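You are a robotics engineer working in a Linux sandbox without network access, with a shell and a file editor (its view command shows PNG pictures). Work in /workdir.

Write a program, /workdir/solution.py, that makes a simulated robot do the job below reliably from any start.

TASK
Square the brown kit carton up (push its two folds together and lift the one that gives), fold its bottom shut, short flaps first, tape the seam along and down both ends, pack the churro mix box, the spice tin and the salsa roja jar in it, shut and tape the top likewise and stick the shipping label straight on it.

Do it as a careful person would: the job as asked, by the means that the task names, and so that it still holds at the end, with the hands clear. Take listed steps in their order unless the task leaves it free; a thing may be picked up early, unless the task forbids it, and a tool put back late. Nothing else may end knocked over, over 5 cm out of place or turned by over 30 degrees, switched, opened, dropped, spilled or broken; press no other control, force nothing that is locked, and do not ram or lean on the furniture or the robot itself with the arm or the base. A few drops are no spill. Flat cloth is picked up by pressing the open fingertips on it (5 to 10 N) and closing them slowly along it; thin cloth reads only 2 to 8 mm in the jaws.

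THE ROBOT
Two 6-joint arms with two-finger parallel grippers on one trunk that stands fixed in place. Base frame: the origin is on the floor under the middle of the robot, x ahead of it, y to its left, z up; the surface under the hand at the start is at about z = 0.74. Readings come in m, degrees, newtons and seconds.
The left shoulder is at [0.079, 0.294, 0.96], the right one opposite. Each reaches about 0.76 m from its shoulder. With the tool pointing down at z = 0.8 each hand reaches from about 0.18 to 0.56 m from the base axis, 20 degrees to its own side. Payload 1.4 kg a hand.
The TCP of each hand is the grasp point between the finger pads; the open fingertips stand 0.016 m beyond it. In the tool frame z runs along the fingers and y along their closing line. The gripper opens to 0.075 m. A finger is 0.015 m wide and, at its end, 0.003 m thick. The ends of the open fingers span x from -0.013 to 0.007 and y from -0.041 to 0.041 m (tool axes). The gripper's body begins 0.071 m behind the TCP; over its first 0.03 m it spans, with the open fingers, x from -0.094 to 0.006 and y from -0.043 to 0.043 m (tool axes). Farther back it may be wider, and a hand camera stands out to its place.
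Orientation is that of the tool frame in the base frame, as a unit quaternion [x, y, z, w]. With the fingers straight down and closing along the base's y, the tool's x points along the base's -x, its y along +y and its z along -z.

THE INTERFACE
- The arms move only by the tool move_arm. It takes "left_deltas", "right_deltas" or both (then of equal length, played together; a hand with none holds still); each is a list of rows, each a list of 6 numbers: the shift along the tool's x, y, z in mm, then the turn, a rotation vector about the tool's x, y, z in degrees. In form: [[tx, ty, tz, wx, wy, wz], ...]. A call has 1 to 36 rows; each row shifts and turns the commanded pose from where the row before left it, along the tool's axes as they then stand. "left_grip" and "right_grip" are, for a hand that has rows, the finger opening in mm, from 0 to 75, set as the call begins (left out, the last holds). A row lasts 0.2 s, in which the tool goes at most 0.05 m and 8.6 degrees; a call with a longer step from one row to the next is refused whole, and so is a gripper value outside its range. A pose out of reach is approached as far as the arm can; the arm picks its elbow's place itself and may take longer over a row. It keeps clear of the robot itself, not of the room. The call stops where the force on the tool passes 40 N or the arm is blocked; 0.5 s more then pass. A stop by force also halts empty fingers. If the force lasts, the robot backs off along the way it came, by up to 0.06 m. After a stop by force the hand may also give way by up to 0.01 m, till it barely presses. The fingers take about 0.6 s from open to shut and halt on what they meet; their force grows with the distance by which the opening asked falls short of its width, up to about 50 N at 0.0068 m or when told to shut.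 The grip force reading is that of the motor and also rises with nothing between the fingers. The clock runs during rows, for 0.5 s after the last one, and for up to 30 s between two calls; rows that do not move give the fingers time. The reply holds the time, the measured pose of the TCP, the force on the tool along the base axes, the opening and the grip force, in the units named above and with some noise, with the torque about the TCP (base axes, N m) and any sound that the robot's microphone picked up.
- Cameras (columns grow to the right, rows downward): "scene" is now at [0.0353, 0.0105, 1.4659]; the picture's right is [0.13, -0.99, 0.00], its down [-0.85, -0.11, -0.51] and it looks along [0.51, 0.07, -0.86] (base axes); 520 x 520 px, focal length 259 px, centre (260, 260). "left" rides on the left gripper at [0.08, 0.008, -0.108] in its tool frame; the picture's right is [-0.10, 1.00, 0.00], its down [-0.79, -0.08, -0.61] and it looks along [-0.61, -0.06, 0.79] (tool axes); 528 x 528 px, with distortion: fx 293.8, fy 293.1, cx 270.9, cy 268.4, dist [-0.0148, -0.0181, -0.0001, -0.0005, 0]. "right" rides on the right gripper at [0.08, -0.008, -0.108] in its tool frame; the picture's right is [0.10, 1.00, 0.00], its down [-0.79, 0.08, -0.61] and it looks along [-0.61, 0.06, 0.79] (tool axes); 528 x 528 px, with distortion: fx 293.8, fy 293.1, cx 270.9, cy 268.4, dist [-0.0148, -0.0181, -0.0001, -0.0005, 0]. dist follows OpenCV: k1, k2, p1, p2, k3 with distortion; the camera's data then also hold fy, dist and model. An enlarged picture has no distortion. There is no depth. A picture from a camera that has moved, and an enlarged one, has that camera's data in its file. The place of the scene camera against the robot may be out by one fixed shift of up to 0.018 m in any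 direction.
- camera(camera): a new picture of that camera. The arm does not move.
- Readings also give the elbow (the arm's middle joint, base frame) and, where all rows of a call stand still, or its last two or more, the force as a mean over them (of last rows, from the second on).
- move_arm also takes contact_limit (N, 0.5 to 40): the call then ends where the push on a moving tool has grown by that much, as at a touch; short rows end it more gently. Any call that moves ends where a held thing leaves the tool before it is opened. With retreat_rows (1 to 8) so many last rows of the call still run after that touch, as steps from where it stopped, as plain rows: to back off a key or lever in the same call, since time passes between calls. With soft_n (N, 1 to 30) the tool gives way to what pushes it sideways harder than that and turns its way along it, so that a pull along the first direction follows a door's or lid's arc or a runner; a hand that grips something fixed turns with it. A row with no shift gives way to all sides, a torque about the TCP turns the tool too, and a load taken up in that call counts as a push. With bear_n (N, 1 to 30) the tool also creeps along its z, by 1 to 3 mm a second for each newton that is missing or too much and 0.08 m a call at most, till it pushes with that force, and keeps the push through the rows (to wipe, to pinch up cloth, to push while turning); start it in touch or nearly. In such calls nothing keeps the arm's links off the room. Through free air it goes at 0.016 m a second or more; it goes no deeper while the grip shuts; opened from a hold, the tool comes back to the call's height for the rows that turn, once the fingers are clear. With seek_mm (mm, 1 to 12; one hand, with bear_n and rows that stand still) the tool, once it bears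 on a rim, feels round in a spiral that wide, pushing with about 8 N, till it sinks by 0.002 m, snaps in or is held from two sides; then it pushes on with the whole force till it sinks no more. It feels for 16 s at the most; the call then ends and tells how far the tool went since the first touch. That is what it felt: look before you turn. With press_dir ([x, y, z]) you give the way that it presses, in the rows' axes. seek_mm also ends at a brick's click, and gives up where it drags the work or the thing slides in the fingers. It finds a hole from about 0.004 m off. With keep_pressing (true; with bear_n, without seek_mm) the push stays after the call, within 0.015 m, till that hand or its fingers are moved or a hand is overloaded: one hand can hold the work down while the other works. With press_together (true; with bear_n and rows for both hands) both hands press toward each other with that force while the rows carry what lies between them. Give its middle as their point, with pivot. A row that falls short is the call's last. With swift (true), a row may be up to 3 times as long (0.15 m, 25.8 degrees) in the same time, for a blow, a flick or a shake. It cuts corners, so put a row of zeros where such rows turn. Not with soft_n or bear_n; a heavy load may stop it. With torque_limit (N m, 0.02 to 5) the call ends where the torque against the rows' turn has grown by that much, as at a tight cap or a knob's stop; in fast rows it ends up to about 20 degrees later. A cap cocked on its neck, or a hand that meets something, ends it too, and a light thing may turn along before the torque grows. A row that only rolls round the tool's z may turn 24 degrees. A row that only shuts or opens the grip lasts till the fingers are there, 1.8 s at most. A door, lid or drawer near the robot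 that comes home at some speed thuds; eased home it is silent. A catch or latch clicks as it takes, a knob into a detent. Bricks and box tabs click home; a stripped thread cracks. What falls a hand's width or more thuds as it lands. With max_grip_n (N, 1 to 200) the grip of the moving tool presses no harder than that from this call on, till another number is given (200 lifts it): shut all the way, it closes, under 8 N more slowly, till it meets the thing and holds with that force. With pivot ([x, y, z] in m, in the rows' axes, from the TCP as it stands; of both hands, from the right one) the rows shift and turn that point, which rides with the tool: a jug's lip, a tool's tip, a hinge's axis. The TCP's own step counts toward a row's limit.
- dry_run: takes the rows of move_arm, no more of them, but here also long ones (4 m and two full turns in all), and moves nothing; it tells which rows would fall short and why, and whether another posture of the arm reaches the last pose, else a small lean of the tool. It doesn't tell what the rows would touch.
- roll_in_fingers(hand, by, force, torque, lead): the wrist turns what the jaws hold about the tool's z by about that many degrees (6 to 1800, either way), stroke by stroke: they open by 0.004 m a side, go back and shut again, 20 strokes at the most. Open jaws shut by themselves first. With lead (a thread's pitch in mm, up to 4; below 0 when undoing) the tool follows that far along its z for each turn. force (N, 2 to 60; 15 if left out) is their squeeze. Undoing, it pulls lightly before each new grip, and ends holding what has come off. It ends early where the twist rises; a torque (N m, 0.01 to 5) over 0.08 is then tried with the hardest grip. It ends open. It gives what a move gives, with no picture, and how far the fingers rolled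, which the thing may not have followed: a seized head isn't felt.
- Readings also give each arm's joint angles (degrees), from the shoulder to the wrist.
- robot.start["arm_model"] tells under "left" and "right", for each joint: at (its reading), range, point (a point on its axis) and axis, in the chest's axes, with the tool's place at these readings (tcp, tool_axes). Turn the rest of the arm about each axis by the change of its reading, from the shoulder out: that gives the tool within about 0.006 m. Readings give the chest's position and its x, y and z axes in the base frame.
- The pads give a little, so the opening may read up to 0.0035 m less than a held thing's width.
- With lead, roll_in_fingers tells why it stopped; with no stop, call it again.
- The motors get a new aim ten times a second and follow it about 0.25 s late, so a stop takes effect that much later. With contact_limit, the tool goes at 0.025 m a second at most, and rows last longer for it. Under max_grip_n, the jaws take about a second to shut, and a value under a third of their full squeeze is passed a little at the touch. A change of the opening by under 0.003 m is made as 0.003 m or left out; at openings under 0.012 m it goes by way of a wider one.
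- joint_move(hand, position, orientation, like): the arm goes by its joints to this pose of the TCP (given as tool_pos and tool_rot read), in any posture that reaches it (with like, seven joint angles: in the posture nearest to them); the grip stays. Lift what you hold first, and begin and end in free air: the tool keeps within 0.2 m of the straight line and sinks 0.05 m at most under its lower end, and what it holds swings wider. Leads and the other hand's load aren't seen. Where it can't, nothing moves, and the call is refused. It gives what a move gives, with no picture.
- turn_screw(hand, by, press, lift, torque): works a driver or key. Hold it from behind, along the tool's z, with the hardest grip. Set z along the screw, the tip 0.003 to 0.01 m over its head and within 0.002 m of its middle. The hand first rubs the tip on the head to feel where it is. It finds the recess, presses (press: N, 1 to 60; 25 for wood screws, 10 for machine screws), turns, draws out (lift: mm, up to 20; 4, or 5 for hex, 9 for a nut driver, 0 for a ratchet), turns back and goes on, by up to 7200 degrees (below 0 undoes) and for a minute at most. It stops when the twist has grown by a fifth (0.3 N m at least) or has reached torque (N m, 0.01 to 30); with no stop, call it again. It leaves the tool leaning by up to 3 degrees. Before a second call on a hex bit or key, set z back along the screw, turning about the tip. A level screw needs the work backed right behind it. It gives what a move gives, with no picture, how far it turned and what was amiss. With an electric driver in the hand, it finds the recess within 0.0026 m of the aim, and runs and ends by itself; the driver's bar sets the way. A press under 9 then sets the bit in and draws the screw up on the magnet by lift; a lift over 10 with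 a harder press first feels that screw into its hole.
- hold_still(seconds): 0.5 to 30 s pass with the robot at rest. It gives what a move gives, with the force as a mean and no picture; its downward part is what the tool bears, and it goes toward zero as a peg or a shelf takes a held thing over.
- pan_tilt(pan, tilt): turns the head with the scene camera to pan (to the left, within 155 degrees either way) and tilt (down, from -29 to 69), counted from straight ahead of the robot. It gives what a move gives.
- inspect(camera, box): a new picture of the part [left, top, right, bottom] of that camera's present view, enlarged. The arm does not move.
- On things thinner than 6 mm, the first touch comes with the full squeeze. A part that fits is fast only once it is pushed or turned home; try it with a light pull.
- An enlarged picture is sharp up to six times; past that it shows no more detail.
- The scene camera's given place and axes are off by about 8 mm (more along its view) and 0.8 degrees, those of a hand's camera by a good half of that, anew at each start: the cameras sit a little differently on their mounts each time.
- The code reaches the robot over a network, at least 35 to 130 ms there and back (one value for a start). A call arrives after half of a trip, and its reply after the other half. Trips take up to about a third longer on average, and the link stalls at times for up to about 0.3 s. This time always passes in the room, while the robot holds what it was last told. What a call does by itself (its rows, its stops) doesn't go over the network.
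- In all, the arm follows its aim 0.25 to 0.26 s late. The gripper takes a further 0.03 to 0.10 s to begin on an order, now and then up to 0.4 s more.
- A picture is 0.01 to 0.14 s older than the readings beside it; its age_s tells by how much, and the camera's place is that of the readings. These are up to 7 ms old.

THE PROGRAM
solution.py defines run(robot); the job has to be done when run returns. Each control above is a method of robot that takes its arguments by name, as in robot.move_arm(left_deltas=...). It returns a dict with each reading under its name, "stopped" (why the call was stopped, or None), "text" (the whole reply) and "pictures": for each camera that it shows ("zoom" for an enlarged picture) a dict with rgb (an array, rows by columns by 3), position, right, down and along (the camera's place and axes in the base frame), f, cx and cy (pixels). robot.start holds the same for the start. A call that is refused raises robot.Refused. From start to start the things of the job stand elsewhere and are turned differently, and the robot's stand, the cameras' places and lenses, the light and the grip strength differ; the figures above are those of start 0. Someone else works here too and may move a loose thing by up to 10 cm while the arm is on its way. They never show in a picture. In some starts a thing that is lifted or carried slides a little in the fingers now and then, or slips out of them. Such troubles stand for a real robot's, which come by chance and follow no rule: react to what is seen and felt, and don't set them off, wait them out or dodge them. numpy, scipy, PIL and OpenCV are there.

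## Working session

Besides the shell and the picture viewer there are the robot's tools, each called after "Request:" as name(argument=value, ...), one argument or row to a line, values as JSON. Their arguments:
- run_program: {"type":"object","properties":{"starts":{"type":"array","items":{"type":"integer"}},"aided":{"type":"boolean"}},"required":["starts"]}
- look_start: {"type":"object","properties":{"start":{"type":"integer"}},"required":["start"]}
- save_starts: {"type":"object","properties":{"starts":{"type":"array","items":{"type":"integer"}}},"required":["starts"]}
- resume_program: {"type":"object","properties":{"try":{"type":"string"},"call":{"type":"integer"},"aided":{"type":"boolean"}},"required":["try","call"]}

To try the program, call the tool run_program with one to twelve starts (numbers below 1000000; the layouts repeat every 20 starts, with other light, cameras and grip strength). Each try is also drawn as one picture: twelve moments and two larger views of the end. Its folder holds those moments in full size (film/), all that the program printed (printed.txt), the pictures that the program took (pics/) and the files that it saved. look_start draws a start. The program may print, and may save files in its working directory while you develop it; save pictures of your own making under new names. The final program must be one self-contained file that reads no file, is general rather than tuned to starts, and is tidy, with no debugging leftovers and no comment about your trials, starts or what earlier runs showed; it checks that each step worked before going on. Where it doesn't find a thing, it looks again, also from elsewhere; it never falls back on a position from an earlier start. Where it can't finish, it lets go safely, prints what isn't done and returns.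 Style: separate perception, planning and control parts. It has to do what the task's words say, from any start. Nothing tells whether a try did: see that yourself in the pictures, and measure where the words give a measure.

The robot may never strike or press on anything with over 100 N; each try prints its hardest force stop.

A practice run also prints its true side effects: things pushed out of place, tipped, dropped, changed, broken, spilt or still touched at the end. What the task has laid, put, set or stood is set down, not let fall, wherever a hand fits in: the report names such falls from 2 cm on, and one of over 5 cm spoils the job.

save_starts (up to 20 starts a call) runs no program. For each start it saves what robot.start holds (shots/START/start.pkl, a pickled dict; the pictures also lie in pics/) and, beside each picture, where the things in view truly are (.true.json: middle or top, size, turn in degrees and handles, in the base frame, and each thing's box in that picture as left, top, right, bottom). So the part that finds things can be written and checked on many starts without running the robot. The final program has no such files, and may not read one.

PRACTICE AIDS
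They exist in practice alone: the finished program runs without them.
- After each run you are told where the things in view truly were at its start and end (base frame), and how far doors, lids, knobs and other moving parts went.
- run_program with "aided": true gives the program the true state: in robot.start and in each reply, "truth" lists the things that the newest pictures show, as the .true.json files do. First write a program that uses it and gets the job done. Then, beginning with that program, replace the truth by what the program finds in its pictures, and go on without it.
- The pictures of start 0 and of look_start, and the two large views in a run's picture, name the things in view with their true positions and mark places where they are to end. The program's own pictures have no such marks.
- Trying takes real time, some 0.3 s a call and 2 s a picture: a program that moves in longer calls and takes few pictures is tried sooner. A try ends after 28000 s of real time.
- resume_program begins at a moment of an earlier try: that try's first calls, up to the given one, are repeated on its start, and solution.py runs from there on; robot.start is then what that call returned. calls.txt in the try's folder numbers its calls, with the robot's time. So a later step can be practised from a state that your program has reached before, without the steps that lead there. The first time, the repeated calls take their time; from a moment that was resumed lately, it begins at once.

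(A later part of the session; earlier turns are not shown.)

```bash
cd /workdir; cat src/00_geometry.py src/10_arm.py src/20_things.py
```

```text
"""Sets up, packs, tapes and labels the kit carton with two arms.

Lengths are in metres, angles in degrees, poses are 4 x 4 matrices in the base frame.
"""
import contextlib
import heapq
import itertools

import cv2
import numpy as np
from scipy.optimize import least_squares
from scipy.spatial.transform import Rotation

# ======================================================================================
# Geometry
# ======================================================================================

X, Y, Z = np.eye(3)
CORNERS = np.array(list(itertools.product((-1., 1.), repeat=3)))


class Failure(Exception):
    """A step could not be planned or did not work."""


def unit(v):
    v = np.asarray(v, float)
    return v / np.linalg.norm(v, axis=-1, keepdims=True)


def cos(angle):
    return np.cos(np.radians(angle))


def sin(angle):
    return np.sin(np.radians(angle))


def wrap(angle, period=360):
    return (angle + period / 2) % period - period / 2


def heading(angle):
    return np.array([cos(angle), sin(angle), 0.])


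def azimuth(v):
    return np.degrees(np.arctan2(v[1], v[0]))


def turn(vector):
    """Rotation matrix of a rotation vector."""
    return cv2.Rodrigues(np.radians(np.asarray(vector, float)))[0]


def rot(axis, angle):
    return turn(unit(axis) * angle)


def rotation_vector(R):
    return np.degrees(Rotation.from_matrix(R).as_rotvec())


def frame(z, x):
    """Axes with the given z, and x as near to the given one as can be."""
    z = unit(z)
    x = unit(x - z * (x @ z))
    return np.c_[x, np.cross(z, x), z]


def pose(p, R=np.eye(3)):
    T = np.eye(4)
    T[:3, :3], T[:3, 3] = R, p
    return T


def planar(x, y, yaw, z):
    return pose([x, y, z], rot(Z, yaw))


def inv(T):
    return pose(-T[:3, :3].T @ T[:3, 3], T[:3, :3].T)


def apply(T, points):
    return np.asarray(points, float) @ T[:3, :3].T + T[:3, 3]


def shifted(T, d):
    return pose(T[:3, 3] + d, T[:3, :3])


def backed(T, distance):
    """A tool pose drawn back along its fingers."""
    return shifted(T, -distance * T[:3, 2])


def about(point, axis, angle):
    R = rot(axis, angle)
    return pose(point - R @ point, R)


def placed(R, local, point):
    """The pose with axes R that has its own point `local` at `point`."""
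    return pose(point - R @ local, R)


def between(A, B, t):
    R = A[:3, :3] @ turn(t * rotation_vector(A[:3, :3].T @ B[:3, :3]))
    return pose(A[:3, 3] * (1 - t) + B[:3, 3] * t, R)


def gap(A, B):
    """Distance and angle between two poses."""
    return np.linalg.norm(A[:3, 3] - B[:3, 3]), np.linalg.norm(rotation_vector(A[:3, :3].T @ B[:3, :3]))


def apply_all(poses, point):
    return poses[..., :3, :3] @ point + poses[..., :3, 3]


# ======================================================================================
# The arms: kinematics and shape
# ======================================================================================

HANDS = LEFT, RIGHT = "left", "right"
SIDE = {LEFT: 1, RIGHT: -1}
OTHER = {LEFT: RIGHT, RIGHT: LEFT}
LIMITS = np.array([[-148, 173], [-88, 118], [2, 175], [-88, 88], [2, 178], [-118, 118.]])
STIFFNESS = np.array([80, 80, 80, 10, 10, 10.])  # of the joints, N m / rad
UPPER_ARM, FOREARM, FOREARM_RISE, WRIST, HAND, HAND_OFFSET = .264, .245, .06, .074, .1663, .044
OPEN = .075


def chain(hand, q):
    """Tool pose, joint places and joint axes for joint angles of shape (..., 6)."""
    s = SIDE[hand]
    q1, q2, q3, q4, q5, q6 = np.moveaxis(np.radians(q), -1, 0)[..., None]
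    out = np.cos(q1) * X - s * np.sin(q1) * Y
    across = np.cos(q1) * Y + s * np.sin(q1) * X
    base = np.array([.06, .3 * s, .96]) + 0 * out
    shoulder = base + .02 * out
    elbow = shoulder + UPPER_ARM * (np.sin(q2) * out + np.cos(q2) * Z)
    c, d = np.sin(q2 + q3), -np.cos(q2 + q3)
    cuff = elbow + FOREARM * (c * out - d * Z) + FOREARM_RISE * (d * out + c * Z)
    c, d = np.sin(q2 + q3 + q4), -np.cos(q2 + q3 + q4)
    ahead, under = c * out - d * Z, -d * out - c * Z
    wrist = cuff + WRIST * ahead
    z = ahead * np.sin(q5) - s * across * np.cos(q5)
    x = under * np.cos(q6) - s * np.cross(z, under) * np.sin(q6)
    T = np.zeros(out.shape[:-1] + (4, 4))
    T[..., :3, :] = np.stack([x, np.cross(z, x), z, wrist + HAND * z + HAND_OFFSET * x], -1)
    T[..., 3, 3] = 1
    places = np.stack([base, shoulder, elbow, cuff, wrist, wrist], -2)
    axes = np.stack([-s * Z + 0 * out, across, across, across, -s * under, -s * z], -2)
    return T, places, axes


def forward(hand, q):
    return chain(hand, q)[0]


def inverse(hand, T):
    """Joint angles for tool poses (..., 4, 4) and their margin to the limits (negative: out of reach)."""
    s = SIDE[hand]
    T = np.asarray(T)
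    x, z = T[..., :3, 0], T[..., :3, 2]
    w = T[..., :3, 3] - HAND * z - HAND_OFFSET * x - [.06, .3 * s, .96]
    out = unit(w * [1, 1, 0])
    across = np.cross(Z, out)
    pitch = np.arctan2(-z[..., 2], (z * out).sum(-1))
    pitch = np.where(pitch < -1.75, pitch + 2 * np.pi, pitch)
    r = (w * out).sum(-1) - .02 - WRIST * np.cos(pitch)
    h = w[..., 2] + WRIST * np.sin(pitch)
    a, b, d = UPPER_ARM, np.hypot(FOREARM, FOREARM_RISE), np.hypot(r, h)
    bend = np.arccos(np.clip((d * d - a * a - b * b) / (2 * a * b), -1, 1))
    q2 = np.arctan2(r, h) - np.arctan2(b * np.sin(bend), a + b * np.cos(bend))
    q3 = bend + np.arctan2(FOREARM_RISE, FOREARM)
    under = -np.sin(pitch)[..., None] * out - np.cos(pitch)[..., None] * Z
    q = np.degrees(np.stack([
        -s * np.arctan2(out[..., 1], out[..., 0]), q2, q3, pitch - q2 - q3 + np.pi / 2,
        np.pi / 2 + s * np.arcsin(np.clip((z * across).sum(-1), -1, 1)),
        -s * np.arctan2((x * np.cross(z, under)).sum(-1), (x * under).sum(-1))], -1))
    margin = np.minimum(q - LIMITS[:, 0], LIMITS[:, 1] - q).min(-1)
    return q, np.minimum(margin, np.degrees(bend) - 12 - 1000 * np.maximum(d - a - b, 0))


def reaching(hand, T):
    """The joint angles for a pose that is in reach or nearly so."""
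    q = np.clip(inverse(hand, T)[0], *LIMITS.T)
    if (np.array(gap(forward(hand, q), T)) > [.025, 12]).any():
        raise Failure(f"a pose is out of the {hand} arm's reach")
    return q


def jacobian(hand, q, local):
    """How a point of the tool moves with the joints (3 x 6, per radian)."""
    T, places, axes = chain(hand, q)
    return np.cross(axes, apply(T, local) - places).T


def give(hand, q, local, force):
    """The angles by which the soft joints yield when a point of the tool exerts a force."""
    return np.degrees(jacobian(hand, q, local).T @ force / STIFFNESS)


def compliance(hand, q, local):
    """How far a point of the tool gives way to a force (3 x 3, m / N)."""
    J = jacobian(hand, q, local)
    return J / STIFFNESS @ J.T


def fingertip(width=0., finger=0):
    """The end of one finger (1 or -1), or the middle between both (0), in the tool frame."""
    return np.array([-.002, finger * (width / 2 + .0015), .016])


def finger_edges(width):
    """Points along the edges of both fingers, in the tool frame."""
    return np.array([(x, f * (width / 2 + y), .016 - back) for back in np.arange(0, .066, .002) for f in (-1, 1)
                     for x in (.005, -.008 - 1.3 * back) for y in (0, .003 + .3 * back)])


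def hand_balls(width):
    """The hand as balls (x, y, z, radius) in the tool frame."""
    slices = [(.013, .003, (.002, -.005)), (.002, .005, (0, -.01, -.021)),
              (-.012, .007, (-.002, -.014, -.026, -.037)), (-.028, .0105, (-.005, -.022, -.039, -.055)),
              (-.048, .015, (-.01, -.033, -.056, -.079))]
    balls = [(x, f * (width / 2 + r - .001), z, r) for z, r, xs in slices for x in xs for f in (-1, 1)]
    balls += [(x, y, -.085, .021) for x in (-.075, -.044, -.013) for y in (-.024, .024)]
    balls += [(x, 0, -.064, .016) for x in (-.078, -.044, -.01)] + [(-.044, 0, z, .035) for z in (-.12, -.145, -.17)]
    return np.array(balls + [(.08, 0, -.115, .019)] + [(x, 0, -.12, .011) for x in (.01, .031, .052)])


def arm_balls(hand, q, tool_balls):
    """Middles (..., n, 3) and radii (n) of the balls of an arm and of what rides on its tool."""
    T, places, axes = chain(hand, q)
    riding = np.einsum("...ij,nj->...ni", T[..., :3, :3], tool_balls[:, :3]) + T[..., None, :3, 3]
    links = [(1, t) for t in (0, .25, .5, .75)] + [(2, t) for t in (0, .2, .4, .6, .8)] + [(3, 0), (3, .5)]
    fixed = np.stack([places[..., k, :] * (1 - t) + places[..., k + 1, :] * t for k, t in links], -2)
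    motor = np.stack([places[..., 4, :] + SIDE[hand] * out * axes[..., 4, :] for out in (.04, .072)], -2)
    return np.concatenate([riding, fixed, motor], -2), np.r_[tool_balls[:, 3], [.05] * 9, .042, .04, .038, .038]


# ======================================================================================
# The things of the job
# ======================================================================================

TABLE = .74

# Carton frame: origin in the middle, x along the seam, y toward the top flaps, z toward the back wall.
LENGTH, BREADTH, BOARD, FLAP = .22, .15, .0037, .075
LONG_HINGE, SHORT_HINGE = .0507, .047
END = LENGTH / 2 + BOARD
FLANK = BREADTH / 2 + BOARD
LID = LONG_HINGE + BOARD
WALLS = "front", "right", "back", "left"


def carton_panels(corner=90., folds=None):
    """Outer faces (n, 4, 3) of the four walls, then the flaps; folds maps (end, wall) to a flap's angle."""
    slant = BREADTH / 2 * np.array([cos(corner), 0, sin(corner)])
    posts = [-LENGTH / 2 * X - slant, LENGTH / 2 * X - slant, LENGTH / 2 * X + slant, -LENGTH / 2 * X + slant]
    walls, flaps = [], []
    for k, wall in enumerate(WALLS):
        along = unit(posts[(k + 1) % 4] - posts[k])
        out = np.cross(Y, along)
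        a, b = posts[k], posts[(k + 1) % 4]
        hinge = (SHORT_HINGE if k % 2 else LONG_HINGE) * Y
        walls.append(np.array([a - hinge, b - hinge, b + hinge, a + hinge]) + BOARD * out)
        a, b = a + .0035 * along, b - .0035 * along
        for end in (-1, 1):
            angle = (folds or {}).get((end, wall), 0)
            reach = FLAP * (end * Y * cos(angle) - out * sin(angle))
            face = BOARD * (out * cos(angle) + end * Y * sin(angle))
            flaps.append(np.array([a, b, b + reach, a + reach]) + end * hinge + face)
    return np.array(walls + flaps)


FLAT = 2.  # the corner angle of the carton as it is delivered
LYING, ON_FLAPS, ON_BOTTOM = "lying", "on its open flaps", "on its shut bottom"
SHORT, LONG = ("left", "right"), ("front", "back")


class Carton:
    """The carton on the table. Lying, its place is that of its front wall; standing, end 1 is whichever is up.

    short and long are the angles of the flaps at end 1, base is that of all flaps at the other end.
    """

    def __init__(self, place, stance=LYING, corner=90., short=0., long=0., base=0.):
        self.place, self.stance, self.corner = np.array(place, float), stance, corner
        self.short, self.long = np.broadcast_to(short, 2), np.broadcast_to(long, 2)
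        self.base = 90. if stance == ON_BOTTOM else base
        self.loose = self.base < 45 and self.long.min() < 45
        self.ground = planar(*place, TABLE)  # x along the seam, to the robot's right
        if stance == LYING:
            self.T = self.ground @ pose(BOARD * Z + BREADTH / 2 * np.array([cos(corner), 0, sin(corner)]))
        else:
            self.T = self.ground @ pose((LID if stance == ON_BOTTOM else LONG_HINGE + FLAP) * Z, rot(X, 90))
        self.lid = planar(*place, self.T[2, 3] + LONG_HINGE)

    def but(self, **changes):
        state = {name: getattr(self, name) for name in ("place", "stance", "corner", "short", "long", "base")}
        return Carton(**{**state, **changes})

    def faces(self):
        folds = {(1, wall): angle for wall, angle in zip(SHORT + LONG, (*self.short, *self.long))}
        folds.update({(-1, wall): self.base for wall in WALLS})
        return apply(self.T, carton_panels(self.corner, folds))

    def off(self, place):
        """How far it is from a place; a degree counts as two millimetres."""
        return np.linalg.norm((self.place - place) * [1, 1, .002])


def block(size, middle=(0, 0, 0)):
    """The faces of a box."""
    faces = [(0, 1, 3, 2), (4, 5, 7, 6), (0, 1, 5, 4), (2, 3, 7, 6), (0, 2, 6, 4), (1, 3, 7, 5)]
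    return (CORNERS * size / 2 + middle)[np.array(faces)]


def drum(radius, height, middle=(0, 0, 0), sides=16):
    """An upright cylinder made of rectangles."""
    rim = np.array([radius * heading(360 * k / sides) for k in range(sides)]) + middle
    a, b, up = rim, np.roll(rim, -1, 0), height / 2 * Z
    lid = np.stack([a, b, np.roll(a, sides // 2, 0), np.roll(b, sides // 2, 0)], 1)[:sides // 2] + up
    return np.concatenate([np.stack([a - up, b - up, b + up, a + up], 1), lid])


BOX, TIN, JAR, GUN, LABEL, LEAFLET = "churro mix box", "spice tin", "salsa roja jar", "tape gun", "label", "leaflet"
GOODS = {BOX: np.array([.105, .052, .038]), TIN: np.array([.08, .05, .032]), JAR: np.array([.054, .054, .041])}

# Gun frame: origin in the middle of the handle, x toward the roller, y toward the roll's side.
ROLLER, ROLLER_RADIUS = np.array([.235, -.035, 0]), .012
ROLL, ROLL_RADIUS = np.array([.132, .026, 0]), .055
HUB, HUB_RADIUS = ROLL + .025 * Z, .036  # the red disc in the roll

# Label frame: y along the long side; the end at -y overhangs the feeder.
LABEL_SIZE = np.array([.076, .114, 0])
FEEDER_SIZE, FEEDER_MIDDLE = np.array([.12, .118, .075]), np.array([0, .026, -.0375])

LEAFLET_SIZE, LEAFLET_LEAN = (.42, .3), 15

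# What each thing looks like (faces in its own frame), and the height of that frame when it rests.
SHAPES = {
    BOX: (block(GOODS[BOX] - .0015), TABLE + .019),
    TIN: (block(GOODS[TIN] - [.002, .002, .005]), TABLE + .016),
    JAR: (drum(.0265, .037, .001 * Z), TABLE + .0205),
    GUN: (np.concatenate([block(np.array([.128, .021, .03]), .007 * X), drum(ROLL_RADIUS, .046, ROLL)]), TABLE + .029),
    LABEL: (block(LABEL_SIZE)[4:5], TABLE + .075),
}


def resting(name, x, y, yaw):
    return planar(x, y, yaw, SHAPES[name][1])


def place_of(T):
    return np.array([T[0, 3], T[1, 3], azimuth(T[:3, 0])])


def gripped_width(name):
    return (.022 if name == GUN else GOODS[name][1]) - .001
```

```bash
cd /workdir; cat src/50_room.py src/52_handling.py
```

```text
# ======================================================================================
# Planning: clearance and routes
# ======================================================================================

NO_BALLS = np.zeros((0, 4))
PEDESTAL = [(pose([0, 0, .9]), np.array([.06, .06, .6])), (pose([.03, .01, 1.5]), np.array([.09, .12, .09]))]


class Aim:
    """A tool pose, with the force that a point of the tool is to exert there."""

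    def __init__(self, T, force=(0, 0, 0), at=fingertip()):
        self.T, self.force, self.at = T, np.array(force, float), at

    def toward(self, other, t):
        return Aim(between(self.T, other.T, t), self.force * (1 - t) + other.force * t, other.at)


def solid(T, size, middle=(0, 0, 0)):
    """An obstacle: a pose and half sizes."""
    return T @ pose(middle), np.asarray(size) / 2


def sheets(faces):
    """Obstacles for boards with these faces."""
    solids = []
    for a, b, c, d in faces:
        axes = frame(np.cross(b - a, d - a), b - a)
        solids.append(solid(pose((a + c) / 2, axes), [np.linalg.norm(b - a), np.linalg.norm(d - a), BOARD]))
    return solids


UNKNOWN = [solid(pose([.7, -.1, TABLE]), [1.1, 2.2, .16]), solid(pose([.9, -.2, TABLE]), [.5, 1., .62])]


def leaflet_solids(place):
    foot = planar(*place, TABLE) @ pose([0, 0, 0], rot(X, -LEAFLET_LEAN))
    return [solid(foot, [LEAFLET_SIZE[0], .06, LEAFLET_SIZE[1]], [0, .03, LEAFLET_SIZE[1] / 2])]


def thing_solids(name, T):
    if name == GUN:
        return [solid(T, [.12, .022, .034]), solid(T, [.1, .1, .058], ROLL), solid(T, [.075, .06, .058], [.21, -.02, 0]),
                solid(T, [.07, .05, .01], [.06, .02, -.024])]
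    if name == LABEL:
        return [solid(T, LABEL_SIZE + [0, 0, .004])]
    return [solid(T, GOODS[name])]


def thing_balls(name, T):
    """A thing as balls, in the frame in which it has the pose T."""
    if name == GUN:
        balls = [(x, 0, 0, .017) for x in (-.045, -.015, .015, .045)]
        balls += [(*(ROLL + .03 * heading(a)), .028) for a in range(0, 360, 45)]
        balls += [(*(p + z * Z), .012) for p in (ROLLER, (.215, -.01, 0), (.195, -.02, 0)) for z in (-.017, 0, .017)]
    else:
        size = LABEL_SIZE + .004 if name == LABEL else GOODS[name]
        radius = size.min() / 2
        balls = [(*((size / 2 - radius) * [x, y, 0]), radius) for x in (-1, 0, 1) for y in (-1, 0, 1)]
    balls = np.array(balls)
    return np.c_[apply(T, balls[:, :3]), balls[:, 3]]


def clearance(middles, radii, solids):
    """The least distance between balls (..., n, 3) and obstacles."""
    least = np.full(middles.shape[:-2], 1.)
    for T, half in solids:
        over = np.abs((middles - T[:3, 3]) @ T[:3, :3]) - half
        distance = np.sqrt((np.maximum(over, 0) ** 2).sum(-1)) + np.minimum(over.max(-1), 0)
        least = np.minimum(least, (distance - radii).min(-1))
    return least


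def apart(first, second):
    """The least distance between two sets of balls."""
    (a, a_radii), (b, b_radii) = first, second
    square = (a * a).sum(-1)[..., :, None] + (b * b).sum(-1)[..., None, :] - 2 * a @ np.swapaxes(b, -1, -2)
    return (np.sqrt(np.maximum(square, 0)) - a_radii[:, None] - b_radii).min((-1, -2))


class Room:
    """The obstacles by name."""

    def __init__(self):
        self.solids = {"table": [solid(pose([.7, -.1, TABLE - .058]), [1.1, 2.2, .1])], "robot": PEDESTAL}

    def without(self, *names):
        return [s for name, solids in self.solids.items() if name not in names for s in solids]


def ease(hand, poses, balls, solids):
    """For tool poses (..., 4, 4): the joints' margin and the clearance of the arm."""
    q, margin = inverse(hand, poses)
    clear = np.full(margin.shape, -1.)
    if (margin > 0).any():
        clear[margin > 0] = clearance(*arm_balls(hand, q[margin > 0], balls), solids)
    return margin, clear


def merit(hand, strokes, balls, solids, enough=.02):
    """For strokes (n, steps, 4, 4): positive where all steps are in reach and clear, 1 where they amply are."""
    strokes = np.asarray(strokes)
    result = np.minimum((inverse(hand, strokes)[1].min(-1) - 3) / 12, 1)
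    for part in np.array_split(np.flatnonzero(result > 0), 1 + len(result) * strokes.shape[1] // 2000):
        if len(part):
            result[part] = np.minimum(result[part], ease(hand, strokes[part], balls, solids)[1].min(-1) / enough)
    return result


def joint_line(hand, a, b, step=.02):
    """Joint angles from a to b, so close that no part of the arm jumps farther than the step."""
    travel = np.radians(np.abs(b - a)) @ [.5, .5, .4, .28, .22, .14]
    return np.linspace(a, b, 2 + int(travel / step))


def find_route(hand, start, goal, balls, solids, other, known=(), ample=.025):
    """Joint waypoints from start to goal that keep clear of the obstacles and of the other arm's balls; known ones are tried too."""
    def room(q):
        own = arm_balls(hand, q, balls)
        return np.minimum(clearance(*own, solids), apart(own, other) - .01)

    ends = np.array([start, goal])
    end_room, end_tools = room(ends), forward(hand, ends)

    def passable(q):
        away = np.linalg.norm(forward(hand, q)[:, None, :3, 3] - end_tools[:, :3, 3], axis=-1)
        return room(q) >= np.minimum((end_room - .003 + .15 * away).min(1), ample)

    if passable(joint_line(hand, start, goal)).all():
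        return [start, goal]
    random = np.random.default_rng(0)
    near = [shifted(backed(T, back), up * Z) for T in end_tools for back in (0, .05, .1) for up in (0, .05, .11, .2)]
    q, margin = inverse(hand, np.array(near))
    nodes = np.vstack([ends, q[margin > 1], rest_angles(hand), *known])
    blocked = set()
    for count in (30, 80, 150):
        mixes = start + (goal - start) * random.uniform(-.1, 1.1, (count, 6)) + random.normal(0, 1, (count, 6)) * [15, 20, 20, 25, 20, 20]
        mixes = np.clip(mixes, LIMITS[:, 0] + 3, LIMITS[:, 1] - 3)
        mixes = mixes[np.abs(inverse(hand, forward(hand, mixes))[0] - mixes).max(1) < .1]
        nodes = np.vstack([nodes, mixes[passable(mixes)]])
        cost = np.linalg.norm((nodes[:, None] - nodes) * [1.5, 1.5, 1.2, .8, .7, .5], axis=-1) + 15
        queue, done = [(cost[0, 1], 0., [0])], set()
        for _ in range(400):
            if not queue:
                break
            _, length, path = heapq.heappop(queue)
            last, leg = path[-1], tuple(path[-2:])
            if last in done or leg in blocked:
                continue
            if len(leg) == 2 and not passable(joint_line(hand, *nodes[list(leg)])).all():
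                blocked.add(leg)
                continue
            if last == 1:
                return list(nodes[path])
            done.add(last)
            for k in set(range(len(nodes))) - done:
                heapq.heappush(queue, (length + cost[last, k] + cost[k, 1] * (k != 1), length + cost[last, k], path + [k]))
    if ample > .02:
        return find_route(hand, start, goal, balls, solids, other, known, .012)
    raise Failure(f"no clear way for the {hand} arm")


def rest_pose(hand):
    """Where a hand waits, out of the way and of the cameras' sight."""
    out = heading(55 * SIDE[hand])
    return pose([.06, .3 * SIDE[hand], 1.03] + .27 * out, frame(-Z + .15 * out, -out))


def rest_angles(hand):
    return inverse(hand, rest_pose(hand))[0]


# ======================================================================================
# Planning: looking, picking and placing
# ======================================================================================

EYE, SIGHT = np.array([.08, 0, -.108]), unit([-.27, 0, 1])  # the hand camera and its freest line of sight
APPROACH = .07
WEIGHTS = {BOX: 1.4, TIN: .7, JAR: 1.4, GUN: 4.5, LABEL: 0}
SQUEEZES = {BOX: 12, TIN: 12, JAR: 15, GUN: 200}


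def look_poses(hand, target, solids, count, distances=(.32, .45)):
    """Poses on the hand's own side from which it sees the target, with the wrist set most differently."""
    random = np.random.default_rng(0)
    sights = unit(random.normal(0, .5, (1200, 3)) * [1, 1, 0] - Z)
    poses = np.array([placed(frame(sight, heading(random.uniform(0, 360))) @ frame(SIGHT, X).T, EYE,
                             target - random.uniform(*distances) * sight) for sight in sights])
    poses = poses[SIDE[hand] * (poses[:, 1, 3] - target[1]) > 0]
    poses = poses[merit(hand, poses[:, None], hand_balls(OPEN), solids, .04) > .9]
    if len(poses) < count:
        raise Failure(f"the {hand} hand finds no place to look from")
    wrists = inverse(hand, poses)[0][:, 3:] * [1, 1, .6]
    chosen = [np.linalg.norm(wrists - wrists.mean(0), axis=1).argmin()]
    while len(chosen) < count:
        chosen.append(np.linalg.norm(wrists[:, None] - wrists[chosen], axis=-1).min(1).argmax())
    return poses[sorted(chosen, key=lambda k: wrists[k, 2])]


def gun_grasp(side, lean, roll=0):
    """A grasp on the gun's handle; side 1 has the hand's camera toward the roller."""
    return pose([.04, 0, -.004], rot(X, roll) @ rot(Y, -lean) @ frame(-Z, side * X))


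def grasps(name):
    """Tool poses on a thing, in its frame, and how much each is disliked."""
    if name == GUN:
        choices = [(gun_grasp(side, lean, roll), abs(lean) / 150 + abs(roll) / 25)
                   for side in (-1, 1) for lean in range(-20, 61, 10) for roll in (0, -8, 8, -16, 16)]
    else:
        height = .023 - GOODS[name][2] / 2
        choices = [(pose(height * Z, frame(-Z, heading(yaw)) @ rot(X, roll) @ rot(Y, lean)), abs(lean) / 150 + abs(roll) / 25)
                   for yaw in range(0, 360, 20 if name == JAR else 180) for roll in ((0,) if name == JAR else (-10, 0, 10))
                   for lean in (-45, -30, -15, 0, 12, 24)]
    return np.array([grasp for grasp, _ in choices]), np.array([dislike for _, dislike in choices])


def handling(hand, poses, grips, solids):
    """The merit (poses, grips) of taking or leaving a thing at each pose with each grasp."""
    at = (poses[:, None] @ grips).reshape(-1, 4, 4)
    strokes = np.stack([at, at @ pose(-APPROACH * Z), pose(.04 * Z) @ at], 1)
    return merit(hand, strokes, hand_balls(OPEN), solids, .012).reshape(len(poses), len(grips))


def plan_transfer(name, start, goals, costs, solids, hands=HANDS):
    """The best hand, grasp and goal for carrying a thing from start to one of the goals."""
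    grips, dislikes = grasps(name)
    picks = {hand: handling(hand, start[None], grips, solids)[0] for hand in hands}
    order, best, plan = np.argsort(costs)[:500], -np.inf, None
    for first, hand in itertools.product(range(0, len(order), 25), hands):
        some = order[first:first + 25]
        usable = np.flatnonzero((picks[hand] > 0) & (picks[hand] - dislikes - costs[some[0]] > best))
        if len(usable):
            merits = np.minimum(handling(hand, goals[some], grips[usable], solids), picks[hand][usable])
            scores = np.where(merits > 0, merits - dislikes[usable] - costs[some, None], -np.inf)
            goal, grip = np.unravel_index(scores.argmax(), scores.shape)
            if scores.max() > best:
                best, plan = scores.max(), (hand, grips[usable[grip]], goals[some[goal]])
    if plan is None:
        raise Failure(f"no way to carry the {name}")
    return plan


def balls_at(name, poses):
    balls = thing_balls(name, np.eye(4))
    return balls[:, :3] @ np.swapaxes(poses[..., :3, :3], -1, -2) + poses[..., None, :3, 3], balls[:, 3]


def free_places(name, near, table, solids, swept, reach=.4):
    """Poses on the table at which a thing is clear of the obstacles and of all that will pass."""
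    front, left, right = table
    step, yaws = {GUN: (.04, range(0, 360, 15)), JAR: (.015, [0])}.get(name, (.02, range(0, 360, 30)))
    poses = np.array([resting(name, x, y, yaw) for x in np.arange(front + .04, .68, step) for y in np.arange(left - .04, right, -step)
                      if np.hypot(x - near[0], y - near[1]) < reach for yaw in yaws])
    middles, radii = balls_at(name, poses)
    keep = ((middles[..., :2] - radii[:, None] > [front + .01, right + .01]) & (middles[..., 1:2] + radii[:, None] < left - .01)).all((1, 2))
    keep[keep] = swept.distance(middles[keep], radii) > .012
    keep[keep] = clearance(middles[keep], radii, solids) > .015
    return poses[keep]


class Swept:
    """What will pass over the table: the arms on their strokes (hand, poses, opening), and the carton."""

    def __init__(self, strokes=(), cartons=()):
        self.strokes, self.cartons = list(strokes), list(cartons)

    def __add__(self, other):
        return Swept(self.strokes + other.strokes, self.cartons + other.cartons)

    @staticmethod
    def cells(points):
        return np.round((points[..., :2] - GRID[0, 0, :2]) / GRID_STEP).astype(int)

    def arms(self, wider=0.):
        return [arm_balls(hand, inverse(hand, np.array(poses))[0], hand_balls(width + wider)) for hand, poses, width in self.strokes]

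    def distance(self, middles, radii):
        """How far a thing of these balls (..., n, 3) lies from all that passes lower than its top."""
        top, free = (middles[..., 2] + radii).max(initial=TABLE) + .01, np.ones(GRID.shape[:2], np.uint8)
        for passing, sizes in self.arms(.03):
            sections = sizes ** 2 - np.maximum(passing[..., 2] - top, 0) ** 2
            for (i, j), section in zip(self.cells(passing[sections > 0]), sections[sections > 0]):
                cv2.circle(free, (int(j), int(i)), int(np.sqrt(section) / GRID_STEP + .5), 0, -1)
        for carton in self.cartons:
            cv2.fillConvexPoly(free, cv2.convexHull(self.cells(carton.faces().reshape(-1, 3))[:, ::-1].astype(np.int32)), 0)
        cells = np.clip(self.cells(middles), 0, np.array(free.shape) - 1)
        return (cv2.distanceTransform(free, cv2.DIST_L2, 5)[cells[..., 0], cells[..., 1]] * GRID_STEP - radii).min(-1)

    def room(self, name, poses):
        """The distance of a thing at each of these poses (..., 4, 4)."""
        return self.distance(*balls_at(name, poses))

    def hits(self, name, T):
        return (Swept(cartons=self.cartons).room(name, T) < .004
                or any(clearance(*balls, thing_solids(name, T)).min() < .003 for balls in self.arms()))
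```

```bash
cd /workdir; cat src/54_carton.py
```

```text
# ======================================================================================
# Planning: strokes on the carton
# ======================================================================================

SKID = .006  # so far open, the right hand's lower finger rides on the table and the upper one meets the fold
FOLD_TIPS = {LEFT: fingertip(0, -1), RIGHT: fingertip(SKID, 1)}
SQUEEZE, CARTON_WEIGHT = 10., .9


def poses_of(aims):
    return np.array([aim.T for aim in aims])


def fold_aim(carton, hand, style, along, up, force=(0, 0), lean=51):
    """A fingertip at a place in the carton's cross-section."""
    tilt, skew = style
    R = rot(Z, skew) @ rot(X, tilt) @ frame(SIDE[hand] * sin(lean) * X - cos(lean) * Z, -Y)
    return Aim(carton.ground @ placed(R, FOLD_TIPS[hand], np.array([along, 0, up])),
               carton.ground[:3, :3] @ [force[0], 0, force[1]], FOLD_TIPS[hand])


def raising(carton, styles, corner, push, slack=0.):
    """Both hands on the two folds at this corner angle, pushed toward each other."""
    fold = np.array([LENGTH / 2, BOARD]) + (BREADTH + slack) * np.array([cos(corner), sin(corner)])
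    force = push * unit(fold + [LENGTH / 2, 0])
    lean = np.interp(corner, [50, 100], [51, 62])
    return {LEFT: fold_aim(carton, LEFT, styles[LEFT], -LENGTH / 2 - slack, .002, (force[0], -3), lean),
            RIGHT: fold_aim(carton, RIGHT, styles[RIGHT], *fold, -force)}


def skidding(carton, styles, off, up, push=0., press=0.):
    """Both hands beside the folds of the flat carton."""
    return {LEFT: fold_aim(carton, LEFT, styles[LEFT], -LENGTH / 2 - off, .002 + up, (push, -press)),
            RIGHT: fold_aim(carton, RIGHT, styles[RIGHT], LENGTH / 2 + BREADTH + off, .007 + up, (-push, -press))}


def squaring_strokes(carton, styles):
    steps = [skidding(carton, styles, .02, up) for up in (.04, 0)] + [raising(carton, styles, c, 0) for c in (30, 70, 100, 135)]
    return {hand: poses_of([step[hand] for step in steps]) for hand in HANDS}


def plan_squaring(places, table, solids):
    """For each place of the flat carton: each hand's tilt and skew for squaring it there, and a score."""
    styles = {LEFT: [(tilt, skew) for tilt in (0, 10, 20) for skew in (-15, 0, 15)], RIGHT: [(0, skew) for skew in (-25, -12, 0)]}
    origin = Carton((0, 0, 0), corner=FLAT)
    strokes = {hand: np.array([squaring_strokes(origin, dict.fromkeys(HANDS, style))[hand] for style in styles[hand]])
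               for hand in HANDS}
    dislikes = {hand: np.abs(np.array(styles[hand]) - [10 * (hand == LEFT), 0]).sum(1) / 100 for hand in HANDS}
    outline = edge_points(origin.faces())
    for place in places:
        T = planar(*place, 0)
        if min(apply(T, [[-.14, 0, 0], [.29, 0, 0]])[:, 0]) < table[0] + .04 or clearance(apply(T, outline), .008, solids[1:]) < 0:
            yield None, -9
        else:
            scores = {hand: graded(merit(hand, T @ strokes[hand], hand_balls(0), solids, .005), dislikes[hand]) for hand in HANDS}
            yield {hand: styles[hand][scores[hand].argmax()] for hand in HANDS}, sum(s.max() for s in scores.values())


def attitudes(directions, rolls=range(0, 360, 30)):
    return np.array([frame(z, Z + .01 * Y) @ rot(Z, roll) for z in directions for roll in rolls])


def cone(axis, angles):
    """Directions at these angles from an axis."""
    axes = frame(axis, np.array([.3, .5, .8]))
    return [axes @ (sin(a) * heading(b) + cos(a) * Z) for a in angles for b in np.arange(0, 360, min(360, 15 / (sin(a) + .01)))]


def touching(hand, strokes, boards, solids, width=0., spare=0.):
    """The merit of strokes (n, steps, 4, 4) in which only the tips may touch each step's boards, or come within the spare distance."""
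    balls = hand_balls(width)
    merits = merit(hand, strokes, balls, solids, .012)
    away = np.linalg.norm(balls[:, None, :3] - [fingertip(width, finger) for finger in (-1, 1)], axis=-1).min(1)
    body = np.c_[balls[:, :3], balls[:, 3] + np.minimum(.08 * away - .002, .004)][away > .012]
    for k, step in enumerate(boards):
        keep = merits > 0
        middles, radii = arm_balls(hand, inverse(hand, strokes[keep, k])[0], body)
        merits[keep] = np.minimum(merits[keep], (clearance(middles, radii, step) + .005 - spare) / (.008 + spare))
    return merits


def at_tips(axes, points, tip=fingertip()):
    """Tool poses (n, steps, 4, 4) with axes (n, steps or 1, 3, 3) that have the tip at the points (steps, 3)."""
    axes = np.broadcast_to(axes, (len(axes), len(points), 3, 3))
    poses = np.broadcast_to(np.eye(4), axes.shape[:2] + (4, 4)).copy()
    poses[..., :3, :3], poses[..., :3, 3] = axes, points - axes @ tip
    return poses


def approached(strokes, shifts, steps=(0,)):
    """Strokes (n, steps, 4, 4) followed by the poses from which they are begun or to which they are left."""
    extra = strokes[:, steps].copy()
    extra[..., :3, 3] += shifts
    return np.concatenate([strokes, extra], 1)


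def graded(merits, dislikes):
    return np.where(merits > 0, merits - dislikes, -9)


def pick(strokes, merits, dislikes):
    scores = graded(merits, dislikes)
    return strokes[scores.argmax()], scores.max()


def pick_pair(strokes, scores, balls, enough=.03):
    """The best stroke of each hand among those in which the two arms keep apart, step by step."""
    best, bodies = {}, {}
    for hand in HANDS:
        usable = np.flatnonzero(scores[hand] > -9)
        if not len(usable):
            return None, -9
        middles, radii = arm_balls(hand, inverse(hand, strokes[hand][usable])[0], balls[hand])
        intrusion = (radii - SIDE[hand] * middles[..., 1]).max(-1).mean(-1)
        chosen = np.union1d(*(np.argsort(weight * intrusion - scores[hand][usable])[:12] for weight in (0, 25)))
        best[hand], bodies[hand] = usable[chosen], (middles[chosen], radii)
    room = np.array([apart((middles, bodies[LEFT][1]), bodies[RIGHT]).min(-1) for middles in bodies[LEFT][0]])
    joint = graded(np.minimum(1.5 * room / enough - .5, 1), 1 - (scores[LEFT][best[LEFT], None] + scores[RIGHT][best[RIGHT]]) / 2)
    chosen = np.unravel_index(joint.argmax(), joint.shape)
    return {hand: strokes[hand][best[hand][k]] for hand, k in zip(HANDS, chosen)}, joint.max()


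PAD_SLANTS = [(0, 0)] + [(r * cos(a), r * sin(a)) for r in (7, 14) for a in range(0, 360, 45)]  # up to here the rubber meets a board
BARE_SLANTS = [(r * cos(a), r * sin(a)) for r in (28, 42, 55) for a in range(0, 360, 45)]


def slanted(normal, slants, rolls=range(0, 360, 30)):
    """Tool axes that lean from a board's inward normal by these angles toward the tool's x and y, and how far they lean."""
    leans = np.array([turn([y, -x, 0]) for x, y in slants])
    return (attitudes([normal], rolls)[:, None] @ leans).reshape(-1, 3, 3), np.tile(np.linalg.norm(slants, axis=1), len(rolls))


def sliding_way(flat, goal, solids):
    """The places through which the flat carton comes to the goal, on a bow where that takes it round something."""
    outline = edge_points(flat.but(place=(0, 0, 0)).faces())
    shares = np.linspace(0, 1, 9)[:, None]

    def way(bow):
        return flat.place + shares * (goal - flat.place) + 4 * shares * (1 - shares) * bow

    def score(bow):
        room = clearance(np.array([apply(planar(*place, 0), outline) for place in way(bow)[1:-1]]), 0, solids[1:])
        return np.minimum(room, .02).sum() - np.abs(bow) @ [.1, .1, .0003]

    return way(max(np.array(list(itertools.product((0, -.02, -.04), (0, -.03), (0, 6)))), key=score))[::2]


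def plan_sliding(start, goal, table, solids):
    """Fingertips pressed on the flat carton along its way, and their opening: both hands steer it, or else the right one draws it."""
    path = np.array([planar(*place, TABLE) for place in sliding_way(start, goal.place, solids)])

    def presses(hand, alongs, slants, width):
        axes, leans = slanted(-Z, slants)
        spots = np.array([(x, y, .009 + .02 * max(x, 0)) for x in alongs for y in (0, -.035, -.075)])
        strokes = np.concatenate([path @ at_tips(axes[:, None], spot[None]) for spot in spots])
        merits = merit(hand, approached(strokes, .03 * Z), hand_balls(width), solids, .012) * (strokes[..., 0, 3].min(1) > table[0] + .03)
        return strokes, graded(merits, np.tile(leans / 50, len(spots)) + np.repeat(3 * np.abs(spots - [alongs[0], 0, 0]).sum(1), len(axes)))

    if abs(goal.place[2] - start.place[2]) > 5:
        strokes, scores = {}, {}
        for hand, alongs in ((LEFT, (-.06, -.085, -.02)), (RIGHT, (.17, .22))):
            strokes[hand], scores[hand] = presses(hand, alongs, PAD_SLANTS, 0)
        poses, score = pick_pair(strokes, scores, dict.fromkeys(HANDS, hand_balls(0)))
        if score > -9:
            return (poses, 0), score
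    strokes, scores = presses(RIGHT, (.075, .03, .12), [(0, 0), (8, 0), (15, 0), (-12, 0)], OPEN)
    return ({RIGHT: strokes[scores.argmax()]}, OPEN), scores.max()


def turning_path(start, goal, angle, lift):
    """Poses of the carton as it is lifted, rolled about its length and set down."""
    corners = apply(inv(start.T), start.faces().reshape(-1, 3))
    path = [start.T]
    for t in np.linspace(0, 1, 2 + max(1, abs(angle) // 22)):
        place = start.place + (goal.place - start.place) * t
        middle = start.T[:3, 3] + (goal.T[:3, 3] - start.T[:3, 3]) * t
        R = rot(Z, place[2] - start.place[2]) @ start.T[:3, :3] @ rot(X, angle * t)
        path.append(pose([*middle[:2], TABLE + lift - (corners @ R[2]).min()], R))
    return np.array(path + [pose(goal.T[:3, 3], path[-1][:3, :3])])


LEADING_GAP = .07  # of the fingers round a flap


def plan_flap_grip(carton, end, wall, path, bends, solids):
    """A hand that holds a flap, bent out by these angles along the carton's path: its poses, then those to come from and to leave to."""
    side = rot(Y, 180 - 90 * WALLS.index(wall))
    crease = side @ ([0, end * LONG_HINGE, (BREADTH + BOARD) / 2] if wall in LONG else [0, end * SHORT_HINGE, (LENGTH + BOARD) / 2])
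    flaps = path @ np.array([pose(crease, side @ rot(X, end * bend)) for bend in bends])
    styles = np.array(list(itertools.product((0, -.022, .022, -.04, .04), (.042, .053, .064), range(-60, 61, 10), (-1, 1))))
    grips = np.array([pose([along, end * out, 0], rot(Z, lean) @ frame(-end * Y, sign * X)) for along, out, lean, sign in styles])
    balls = hand_balls(LEADING_GAP)
    flap = solid(np.eye(4), [LENGTH if wall in LONG else BREADTH, 2 * FLAP, 0])
    fitting = clearance(np.array([apply(grip, balls[:, :3]) for grip in grips]), balls[:, 3], [flap]) > .007
    styles, grips = styles[fitting], grips[fitting]
    strokes = approached(flaps @ grips[:, None], .06 * end * np.array([path[0, :3, 1], flaps[-1, :3, 1]]), (0, -1))
    others = sheets(np.delete(carton.faces(), 4 + 2 * WALLS.index(wall) + (end > 0), 0))
    boards = [[(T @ inv(carton.T) @ board, half) for board, half in others] for T in (*path, path[0], path[-1])]
    plans = []
    for hand in HANDS:
        merits = np.minimum(*(touching(hand, strokes[:, steps], [boards[k] for k in steps], solids, width, .01)
                              for steps, width in (([0, -3, -2, -1], LEADING_GAP), (range(1, len(path) - 1), BOARD))))
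        crossing = np.maximum(-SIDE[hand] * apply_all(strokes[:, 0], -.2 * Z)[:, 1], 0)
        poses, score = pick(strokes, merits, np.abs(styles - [0, .042, 0, 0]) @ [6, 8, .003, 0] + 4 * crossing + .3 * (wall in SHORT))
        plans.append(((hand, poses), score))
    return max(plans, key=lambda plan: plan[1])


def plan_leading(start, goal, solids):
    """Sliding the carton by one of the flaps that stand out."""
    path = turning_path(start, goal, 0, .002)
    if start.stance == LYING:
        flaps = itertools.product([-1] * (not start.base) + [1] * bool(start.long.max() < 20), ("back", *SHORT))
    else:
        flaps = [(1, wall) for wall, angle in zip(LONG, start.long) if angle < 20]
    return max((plan_flap_grip(start, *flap, path, np.zeros(len(path)), solids) for flap in flaps),
               key=lambda plan: plan[1], default=(None, -9))


STANDING = np.array([(0, 18, 0), (20, 3, .004), (40, 0, .016), (60, 4, .018), (78, 7, .012), (78, 7, 0), (90, -4, 0)])  # roll, flap's bend, lift


def plan_standing(lying, goal, solids):
    """Rolling the carton up by the upper flap of its near end; its far lower edge is set down first."""
    corners = apply(inv(lying.T), lying.faces().reshape(-1, 3))
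    edge = np.array([0, corners[:, 1].max(), -FLANK])
    upright = pose(goal.T[:3, 3], goal.ground[:3, :3] @ rot(X, -90))
    path = []
    for roll, _, lift in STANDING:
        t = min(roll / STANDING[-2, 0], 1)
        R = rot(Z, t * (goal.place[2] - lying.place[2])) @ lying.T[:3, :3] @ rot(X, -roll)
        path.append(placed(R, edge, apply(lying.T, edge) * (1 - t) + apply(upright, edge) * t + lift * Z))
    return plan_flap_grip(lying, -1, "back", np.array(path), STANDING[:, 1], solids)


TURNING_GAPS = .07, .055, .04  # of the left fingers


def plan_turning(start, goal, angle, solids):
    """For a carton with a shut end: the left hand's two fingertips turn it, the right hand's one is its pivot."""
    path = turning_path(start, goal, angle, .015 if angle else .003)
    ends = {hand: apply_all(path, -SIDE[hand] * END * X) for hand in HANDS}
    boards = [[solid(T, [2 * END, .25, 2 * FLANK])] for T in path]
    styles = np.array(list(itertools.product([-14, -7, 0, 6, 12] + [-45, -30, 28, 40] * (not angle), range(0, 360, 15))))
    grips = np.array([rot(X, roll) @ frame(X, Z) @ rot(Y, skew) for skew, roll in styles])
    left = at_tips(path[:, :3, :3] @ grips[:, None], ends[LEFT])
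    outward = .025 * path[[0, -1], :3, 0]
    picks = [(*pick(left, touching(LEFT, approached(left, -outward, (0, -1)), boards, solids, width),
                    np.abs(styles[:, 0]) / 70 + 15 * (TURNING_GAPS[0] - width)), width) for width in TURNING_GAPS]
    left, left_score, width = max(picks, key=lambda found: found[1])
    yaws = np.array([rot(Z, azimuth(T[:3, 0])) for T in path])
    axes, leans = slanted(-X, PAD_SLANTS + BARE_SLANTS)
    right = at_tips(yaws @ axes[:, None], ends[RIGHT])
    right, right_score = pick(right, touching(RIGHT, approached(right, outward, (0, -1)), boards, solids), leans / 100)
    return ({LEFT: left, RIGHT: right}, path[:, :3, 0], width), min(left_score, right_score)


def on_flap(carton, wall, angle, radius, along=0.):
    """A point on the outside of an upper flap that is folded in by the angle, and the way to push it."""
    out = {"left": -X, "right": X, "front": Y, "back": -Y}[wall]
    hinge = out * LENGTH / 2 + (SHORT_HINGE - LONG_HINGE) * Z if wall in SHORT else out * BREADTH / 2
    normal = out * cos(angle) + Z * sin(angle)
    point = hinge + radius * (Z * cos(angle) - out * sin(angle)) + BOARD * normal + along * (Y if wall in SHORT else X)
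    return apply(carton.lid, point), -carton.lid[:3, :3] @ normal


def against_flap(carton, wall, steps, axes, along):
    """For shut fingers with axes (n, steps or 1, 3, 3) that just touch a flap at each angle and radius: the strokes, the flap's
    normals, how far the tips stay off it because its edge meets the fingers' side, and the ways in which they push."""
    points, normals = map(np.array, zip(*(on_flap(carton, wall, angle, radius, along) for angle, radius in steps)))
    radial = np.array([on_flap(carton, wall, angle, radius + 1, along)[0] for angle, radius in steps]) - points
    strokes = at_tips(axes, points)
    out, ahead = (np.einsum("nsij,si->nsj", strokes[..., :3, :3], axis) @ (finger_edges(0) - fingertip()).T for axis in (radial, normals))
    off, more = (np.where(out < reach - np.array(steps)[:, 1:], ahead, 0).max(-1) for reach in (FLAP, FLAP + .01))
    strokes[..., :3, 3] -= off[..., None] * normals
    return strokes, normals, off, unit(.01 * normals - (more - off)[..., None] * radial)


CREASED = 27  # the angle at which a short flap rests after its creasing


def plan_creasing(carton, wall, solids):
    """Bending a flap in between the jaws, which unlike a push cannot set a loose carton askew."""
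    plans = []
    for deepest in (54, 50, 45):
        bends = -np.array([0, .33 * deepest, .66 * deepest, deepest, CREASED])
        plan, score = plan_flap_grip(carton, 1, wall, np.array([carton.T] * len(bends)), bends, solids)
        plans.append((plan, score + (deepest - 47) / 10 * (score > -9)))
    return max(plans, key=lambda plan: plan[1])


def plan_overbending(carton, solids):
    """Each hand bends its creased short flap far past level with its shut fingers, which may lie along it at last."""
    steps = [(0, .058), (30, .058), (58, .056), (85, .052), (108, .052), (128, .055), (152, .058)]
    boards = [sheets(carton.but(short=max(angle, CREASED)).faces()) for angle, _ in steps[:-2]]
    boards += 2 * [sheets(carton.faces()[[0, 2, 5, 9]])]
    styles = np.array(list(itertools.product(range(0, 24, 4), (-20, -10, 0, 10, 20), (-20, -10, 0, 10, 20))))
    strokes, scores, pushes = {}, {}, {}
    for hand in HANDS:
        axes = np.array([carton.lid[:3, :3] @ rot(X, roll) @ rot(Y, -SIDE[hand] * lean) @ frame(-Z, heading(yaw - 90))
                         for lean, yaw, roll in styles])
        strokes[hand], pushes[hand], off, _ = against_flap(carton, hand, steps, axes[:, None], -.025)
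        merits = touching(hand, strokes[hand], boards, solids)
        scores[hand] = graded(merits, np.abs(styles - [8, 0, 0]) @ [.01, .005, .008] + 60 * np.maximum(off[:, -1] - .004, 0))
    poses, score = pick_pair(strokes, scores, dict.fromkeys(HANDS, hand_balls(0)), .02)
    return (poses, pushes), score


ALONG_SEAM = {LEFT: -.055, RIGHT: .015}  # where each hand works on the long flaps
PLOUGHING = [(0, .06), (18, .056), (36, .054), (54, .055), (72, .056), (90, .053)]
GRIPPING_GAP, HOLDING_GAP = .06, .042  # of the left fingers round the near flap, and on both flaps


def ploughs(carton, hand, axes):
    """Strokes, with the poses to come from, in which the shut fingers' side bears steeply on a long flap's edge; and their pushes."""
    strokes, _, _, pushes = against_flap(carton, "back" if hand == LEFT else "front", PLOUGHING, axes, ALONG_SEAM[hand])
    return approached(strokes, -.025 * pushes[:, :1]), pushes


def plan_long_flaps(carton, solids):
    """The right hand ploughs the far flap down while the left grips the near one, and pins it while the left ploughs the near one
    down, twists on the spot and spreads its fingers over both."""
    R, count = carton.lid[:3, :3], len(PLOUGHING)

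    def boards(far, near):
        return sheets(carton.but(short=90, long=np.minimum([far, near], 90)).faces())

    def awkward(pushes):
        return np.abs(np.degrees(np.arcsin(-pushes[:, :3, 2])) - 50).max(1) / 30

    pins = attitudes(cone(unit([-.5, .1, -1]), (0, 12, 24)), range(0, 360, 20))
    axes = np.concatenate([R @ np.array([rot(X, roll * share) for share in (1, 1, 1, .7, .35, 0)]) @ pins[:, None] for roll in (0, 15, 30)])
    right, pushes = ploughs(carton, RIGHT, axes)
    usable = awkward(pushes) < .8
    right, pushes = right[usable], pushes[usable]
    merits = touching(RIGHT, right[:, [*range(count + 1), count - 1]],
                      [boards(angle + 25, 0) for angle, _ in PLOUGHING] + [boards(0, 0), boards(90, 25) + boards(90, 45) + boards(90, 65)], solids)
    scores = {RIGHT: graded(merits, awkward(pushes) + 1 + right[:, count - 1, 2, 2])}

    styles = np.array(list(itertools.product((20, 30, 40, 50), (-10, 0, 10, 20), (-60, -90), (0, 10, 20))))
    leans = np.array([rot(Y, -lean) @ frame(-Z, -X) for lean in styles[:, 0]])
    holds = np.array([rot(Z, yaw) for yaw in styles[:, 1]]) @ leans

    def twisted(share, least=0):
        return np.array([R @ rot(X, max(roll * share, least)) @ hold @ rot(Z, twist * share) for hold, (_, _, twist, roll) in zip(holds, styles)])[:, None]

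    left, pushes = ploughs(carton, LEFT, twisted(1))
    grip, normal = on_flap(carton, "back", 0, .048, ALONG_SEAM[LEFT])
    spot = on_flap(carton, "back", *PLOUGHING[-1], ALONG_SEAM[LEFT])[0][None]
    left = np.concatenate([left, at_tips(twisted(.5, 8), spot), at_tips(twisted(0, 8), spot),
                           *(at_tips(twisted(0, roll), spot, fingertip(HOLDING_GAP, -1)) for roll in (8, 0)),
                           approached(at_tips(R @ leans[:, None], grip[None] + BOARD / 2 * normal, 0 * Z), .055 * Z)], 1)
    merits = touching(LEFT, left, [boards(90, angle + 25) for angle, _ in PLOUGHING], solids)
    scores[LEFT] = graded(merits, awkward(pushes) + np.abs(styles[:, :2] - [25, 0]) @ [.01, .005])
    steps = {LEFT: [-2] * (count + 1) + [*range(count + 5)], RIGHT: [*range(count + 1)] + [count - 1] * (count + 5)}
    poses, score = pick_pair({LEFT: left[:, steps[LEFT]], RIGHT: right[:, steps[RIGHT]]}, scores,
                             {LEFT: hand_balls(HOLDING_GAP), RIGHT: hand_balls(0)}, .02)
    if poses is None:
        return None, score
    strokes = {LEFT: poses[LEFT][count + 1:-4], RIGHT: poses[RIGHT][:count + 1]}
    pushes = {hand: ploughs(carton, hand, strokes[hand][None, :count, :3, :3])[1][0] for hand in HANDS}
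    return (poses[LEFT][0], strokes, pushes, poses[LEFT][-4:]), score


def gun_pose(roller, way, elevation):
    """The upright gun with its roller at a point; at elevation 0 the handle leads along the way."""
    u = -(way * cos(elevation) + Z * sin(elevation))
    v = Z * cos(elevation) - way * sin(elevation)
    return placed(np.c_[u, v, np.cross(u, v)], ROLLER, roller)


BEND = np.pi / 2 * ROLLER_RADIUS  # the roller's way round an edge
TAIL = END + BEND + .052  # where the tape begins and ends
FIRST_WALL, LAST_WALL = 112, 2  # the gun's elevation on the right and on the left wall
TAPING_GRASP = gun_grasp(1, -2)


def on_seam(carton, along, elevation, off=0.):
    """The gun with its roller on the tape's way, counted from the middle toward the left end, and the way to press."""
    past = abs(along) - END
    angle = 90 * np.clip(past / BEND, 0, 1)
    normal = -np.sign(along) * sin(angle) * X + cos(angle) * Z
    touch = np.array([-np.clip(along, -END, END), 0, BOARD - max(past - BEND, 0)])
    roller = apply(carton.lid, touch + (ROLLER_RADIUS + off) * normal)
    return gun_pose(roller, -carton.lid[:3, 0], elevation), -carton.lid[:3, :3] @ normal


def plan_taping(carton, solids):
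    """The left hand's hold on the top while the roller is on the left wall."""
    poses = np.array([on_seam(carton, *step)[0] @ TAPING_GRASP for step in ((END + BEND, LAST_WALL, .012), (TAIL, LAST_WALL))])
    balls = np.vstack([hand_balls(gripped_width(GUN)), thing_balls(GUN, inv(TAPING_GRASP))])
    axes = attitudes(cone(-Z, (0, 12, 24, 36, 45)))
    spots = np.array(list(itertools.product((-.03, 0, .03), (-.04, 0, .04), [BOARD])))
    holds = np.concatenate([at_tips(axes[:, None], apply(carton.lid, [spot])) for spot in spots])
    merits = touching(LEFT, approached(holds, .03 * Z), [sheets(carton.but(short=90, long=90).faces())], solids)
    middles, radii = arm_balls(RIGHT, inverse(RIGHT, poses)[0], balls)
    usable = merits > 0
    room = apart(arm_balls(LEFT, inverse(LEFT, holds[usable, 0])[0], hand_balls(0)), (middles.reshape(-1, 3), np.tile(radii, 2)))
    merits[usable] = np.minimum(merits[usable], room / .03 - .4)
    dislikes = (1 + holds[:, 0, 2, 2]) + np.repeat(2 * spots[:, 0] + .06 + 2 * np.abs(spots[:, 1]), len(axes))
    return pick(holds[:, 0], merits, dislikes)
```

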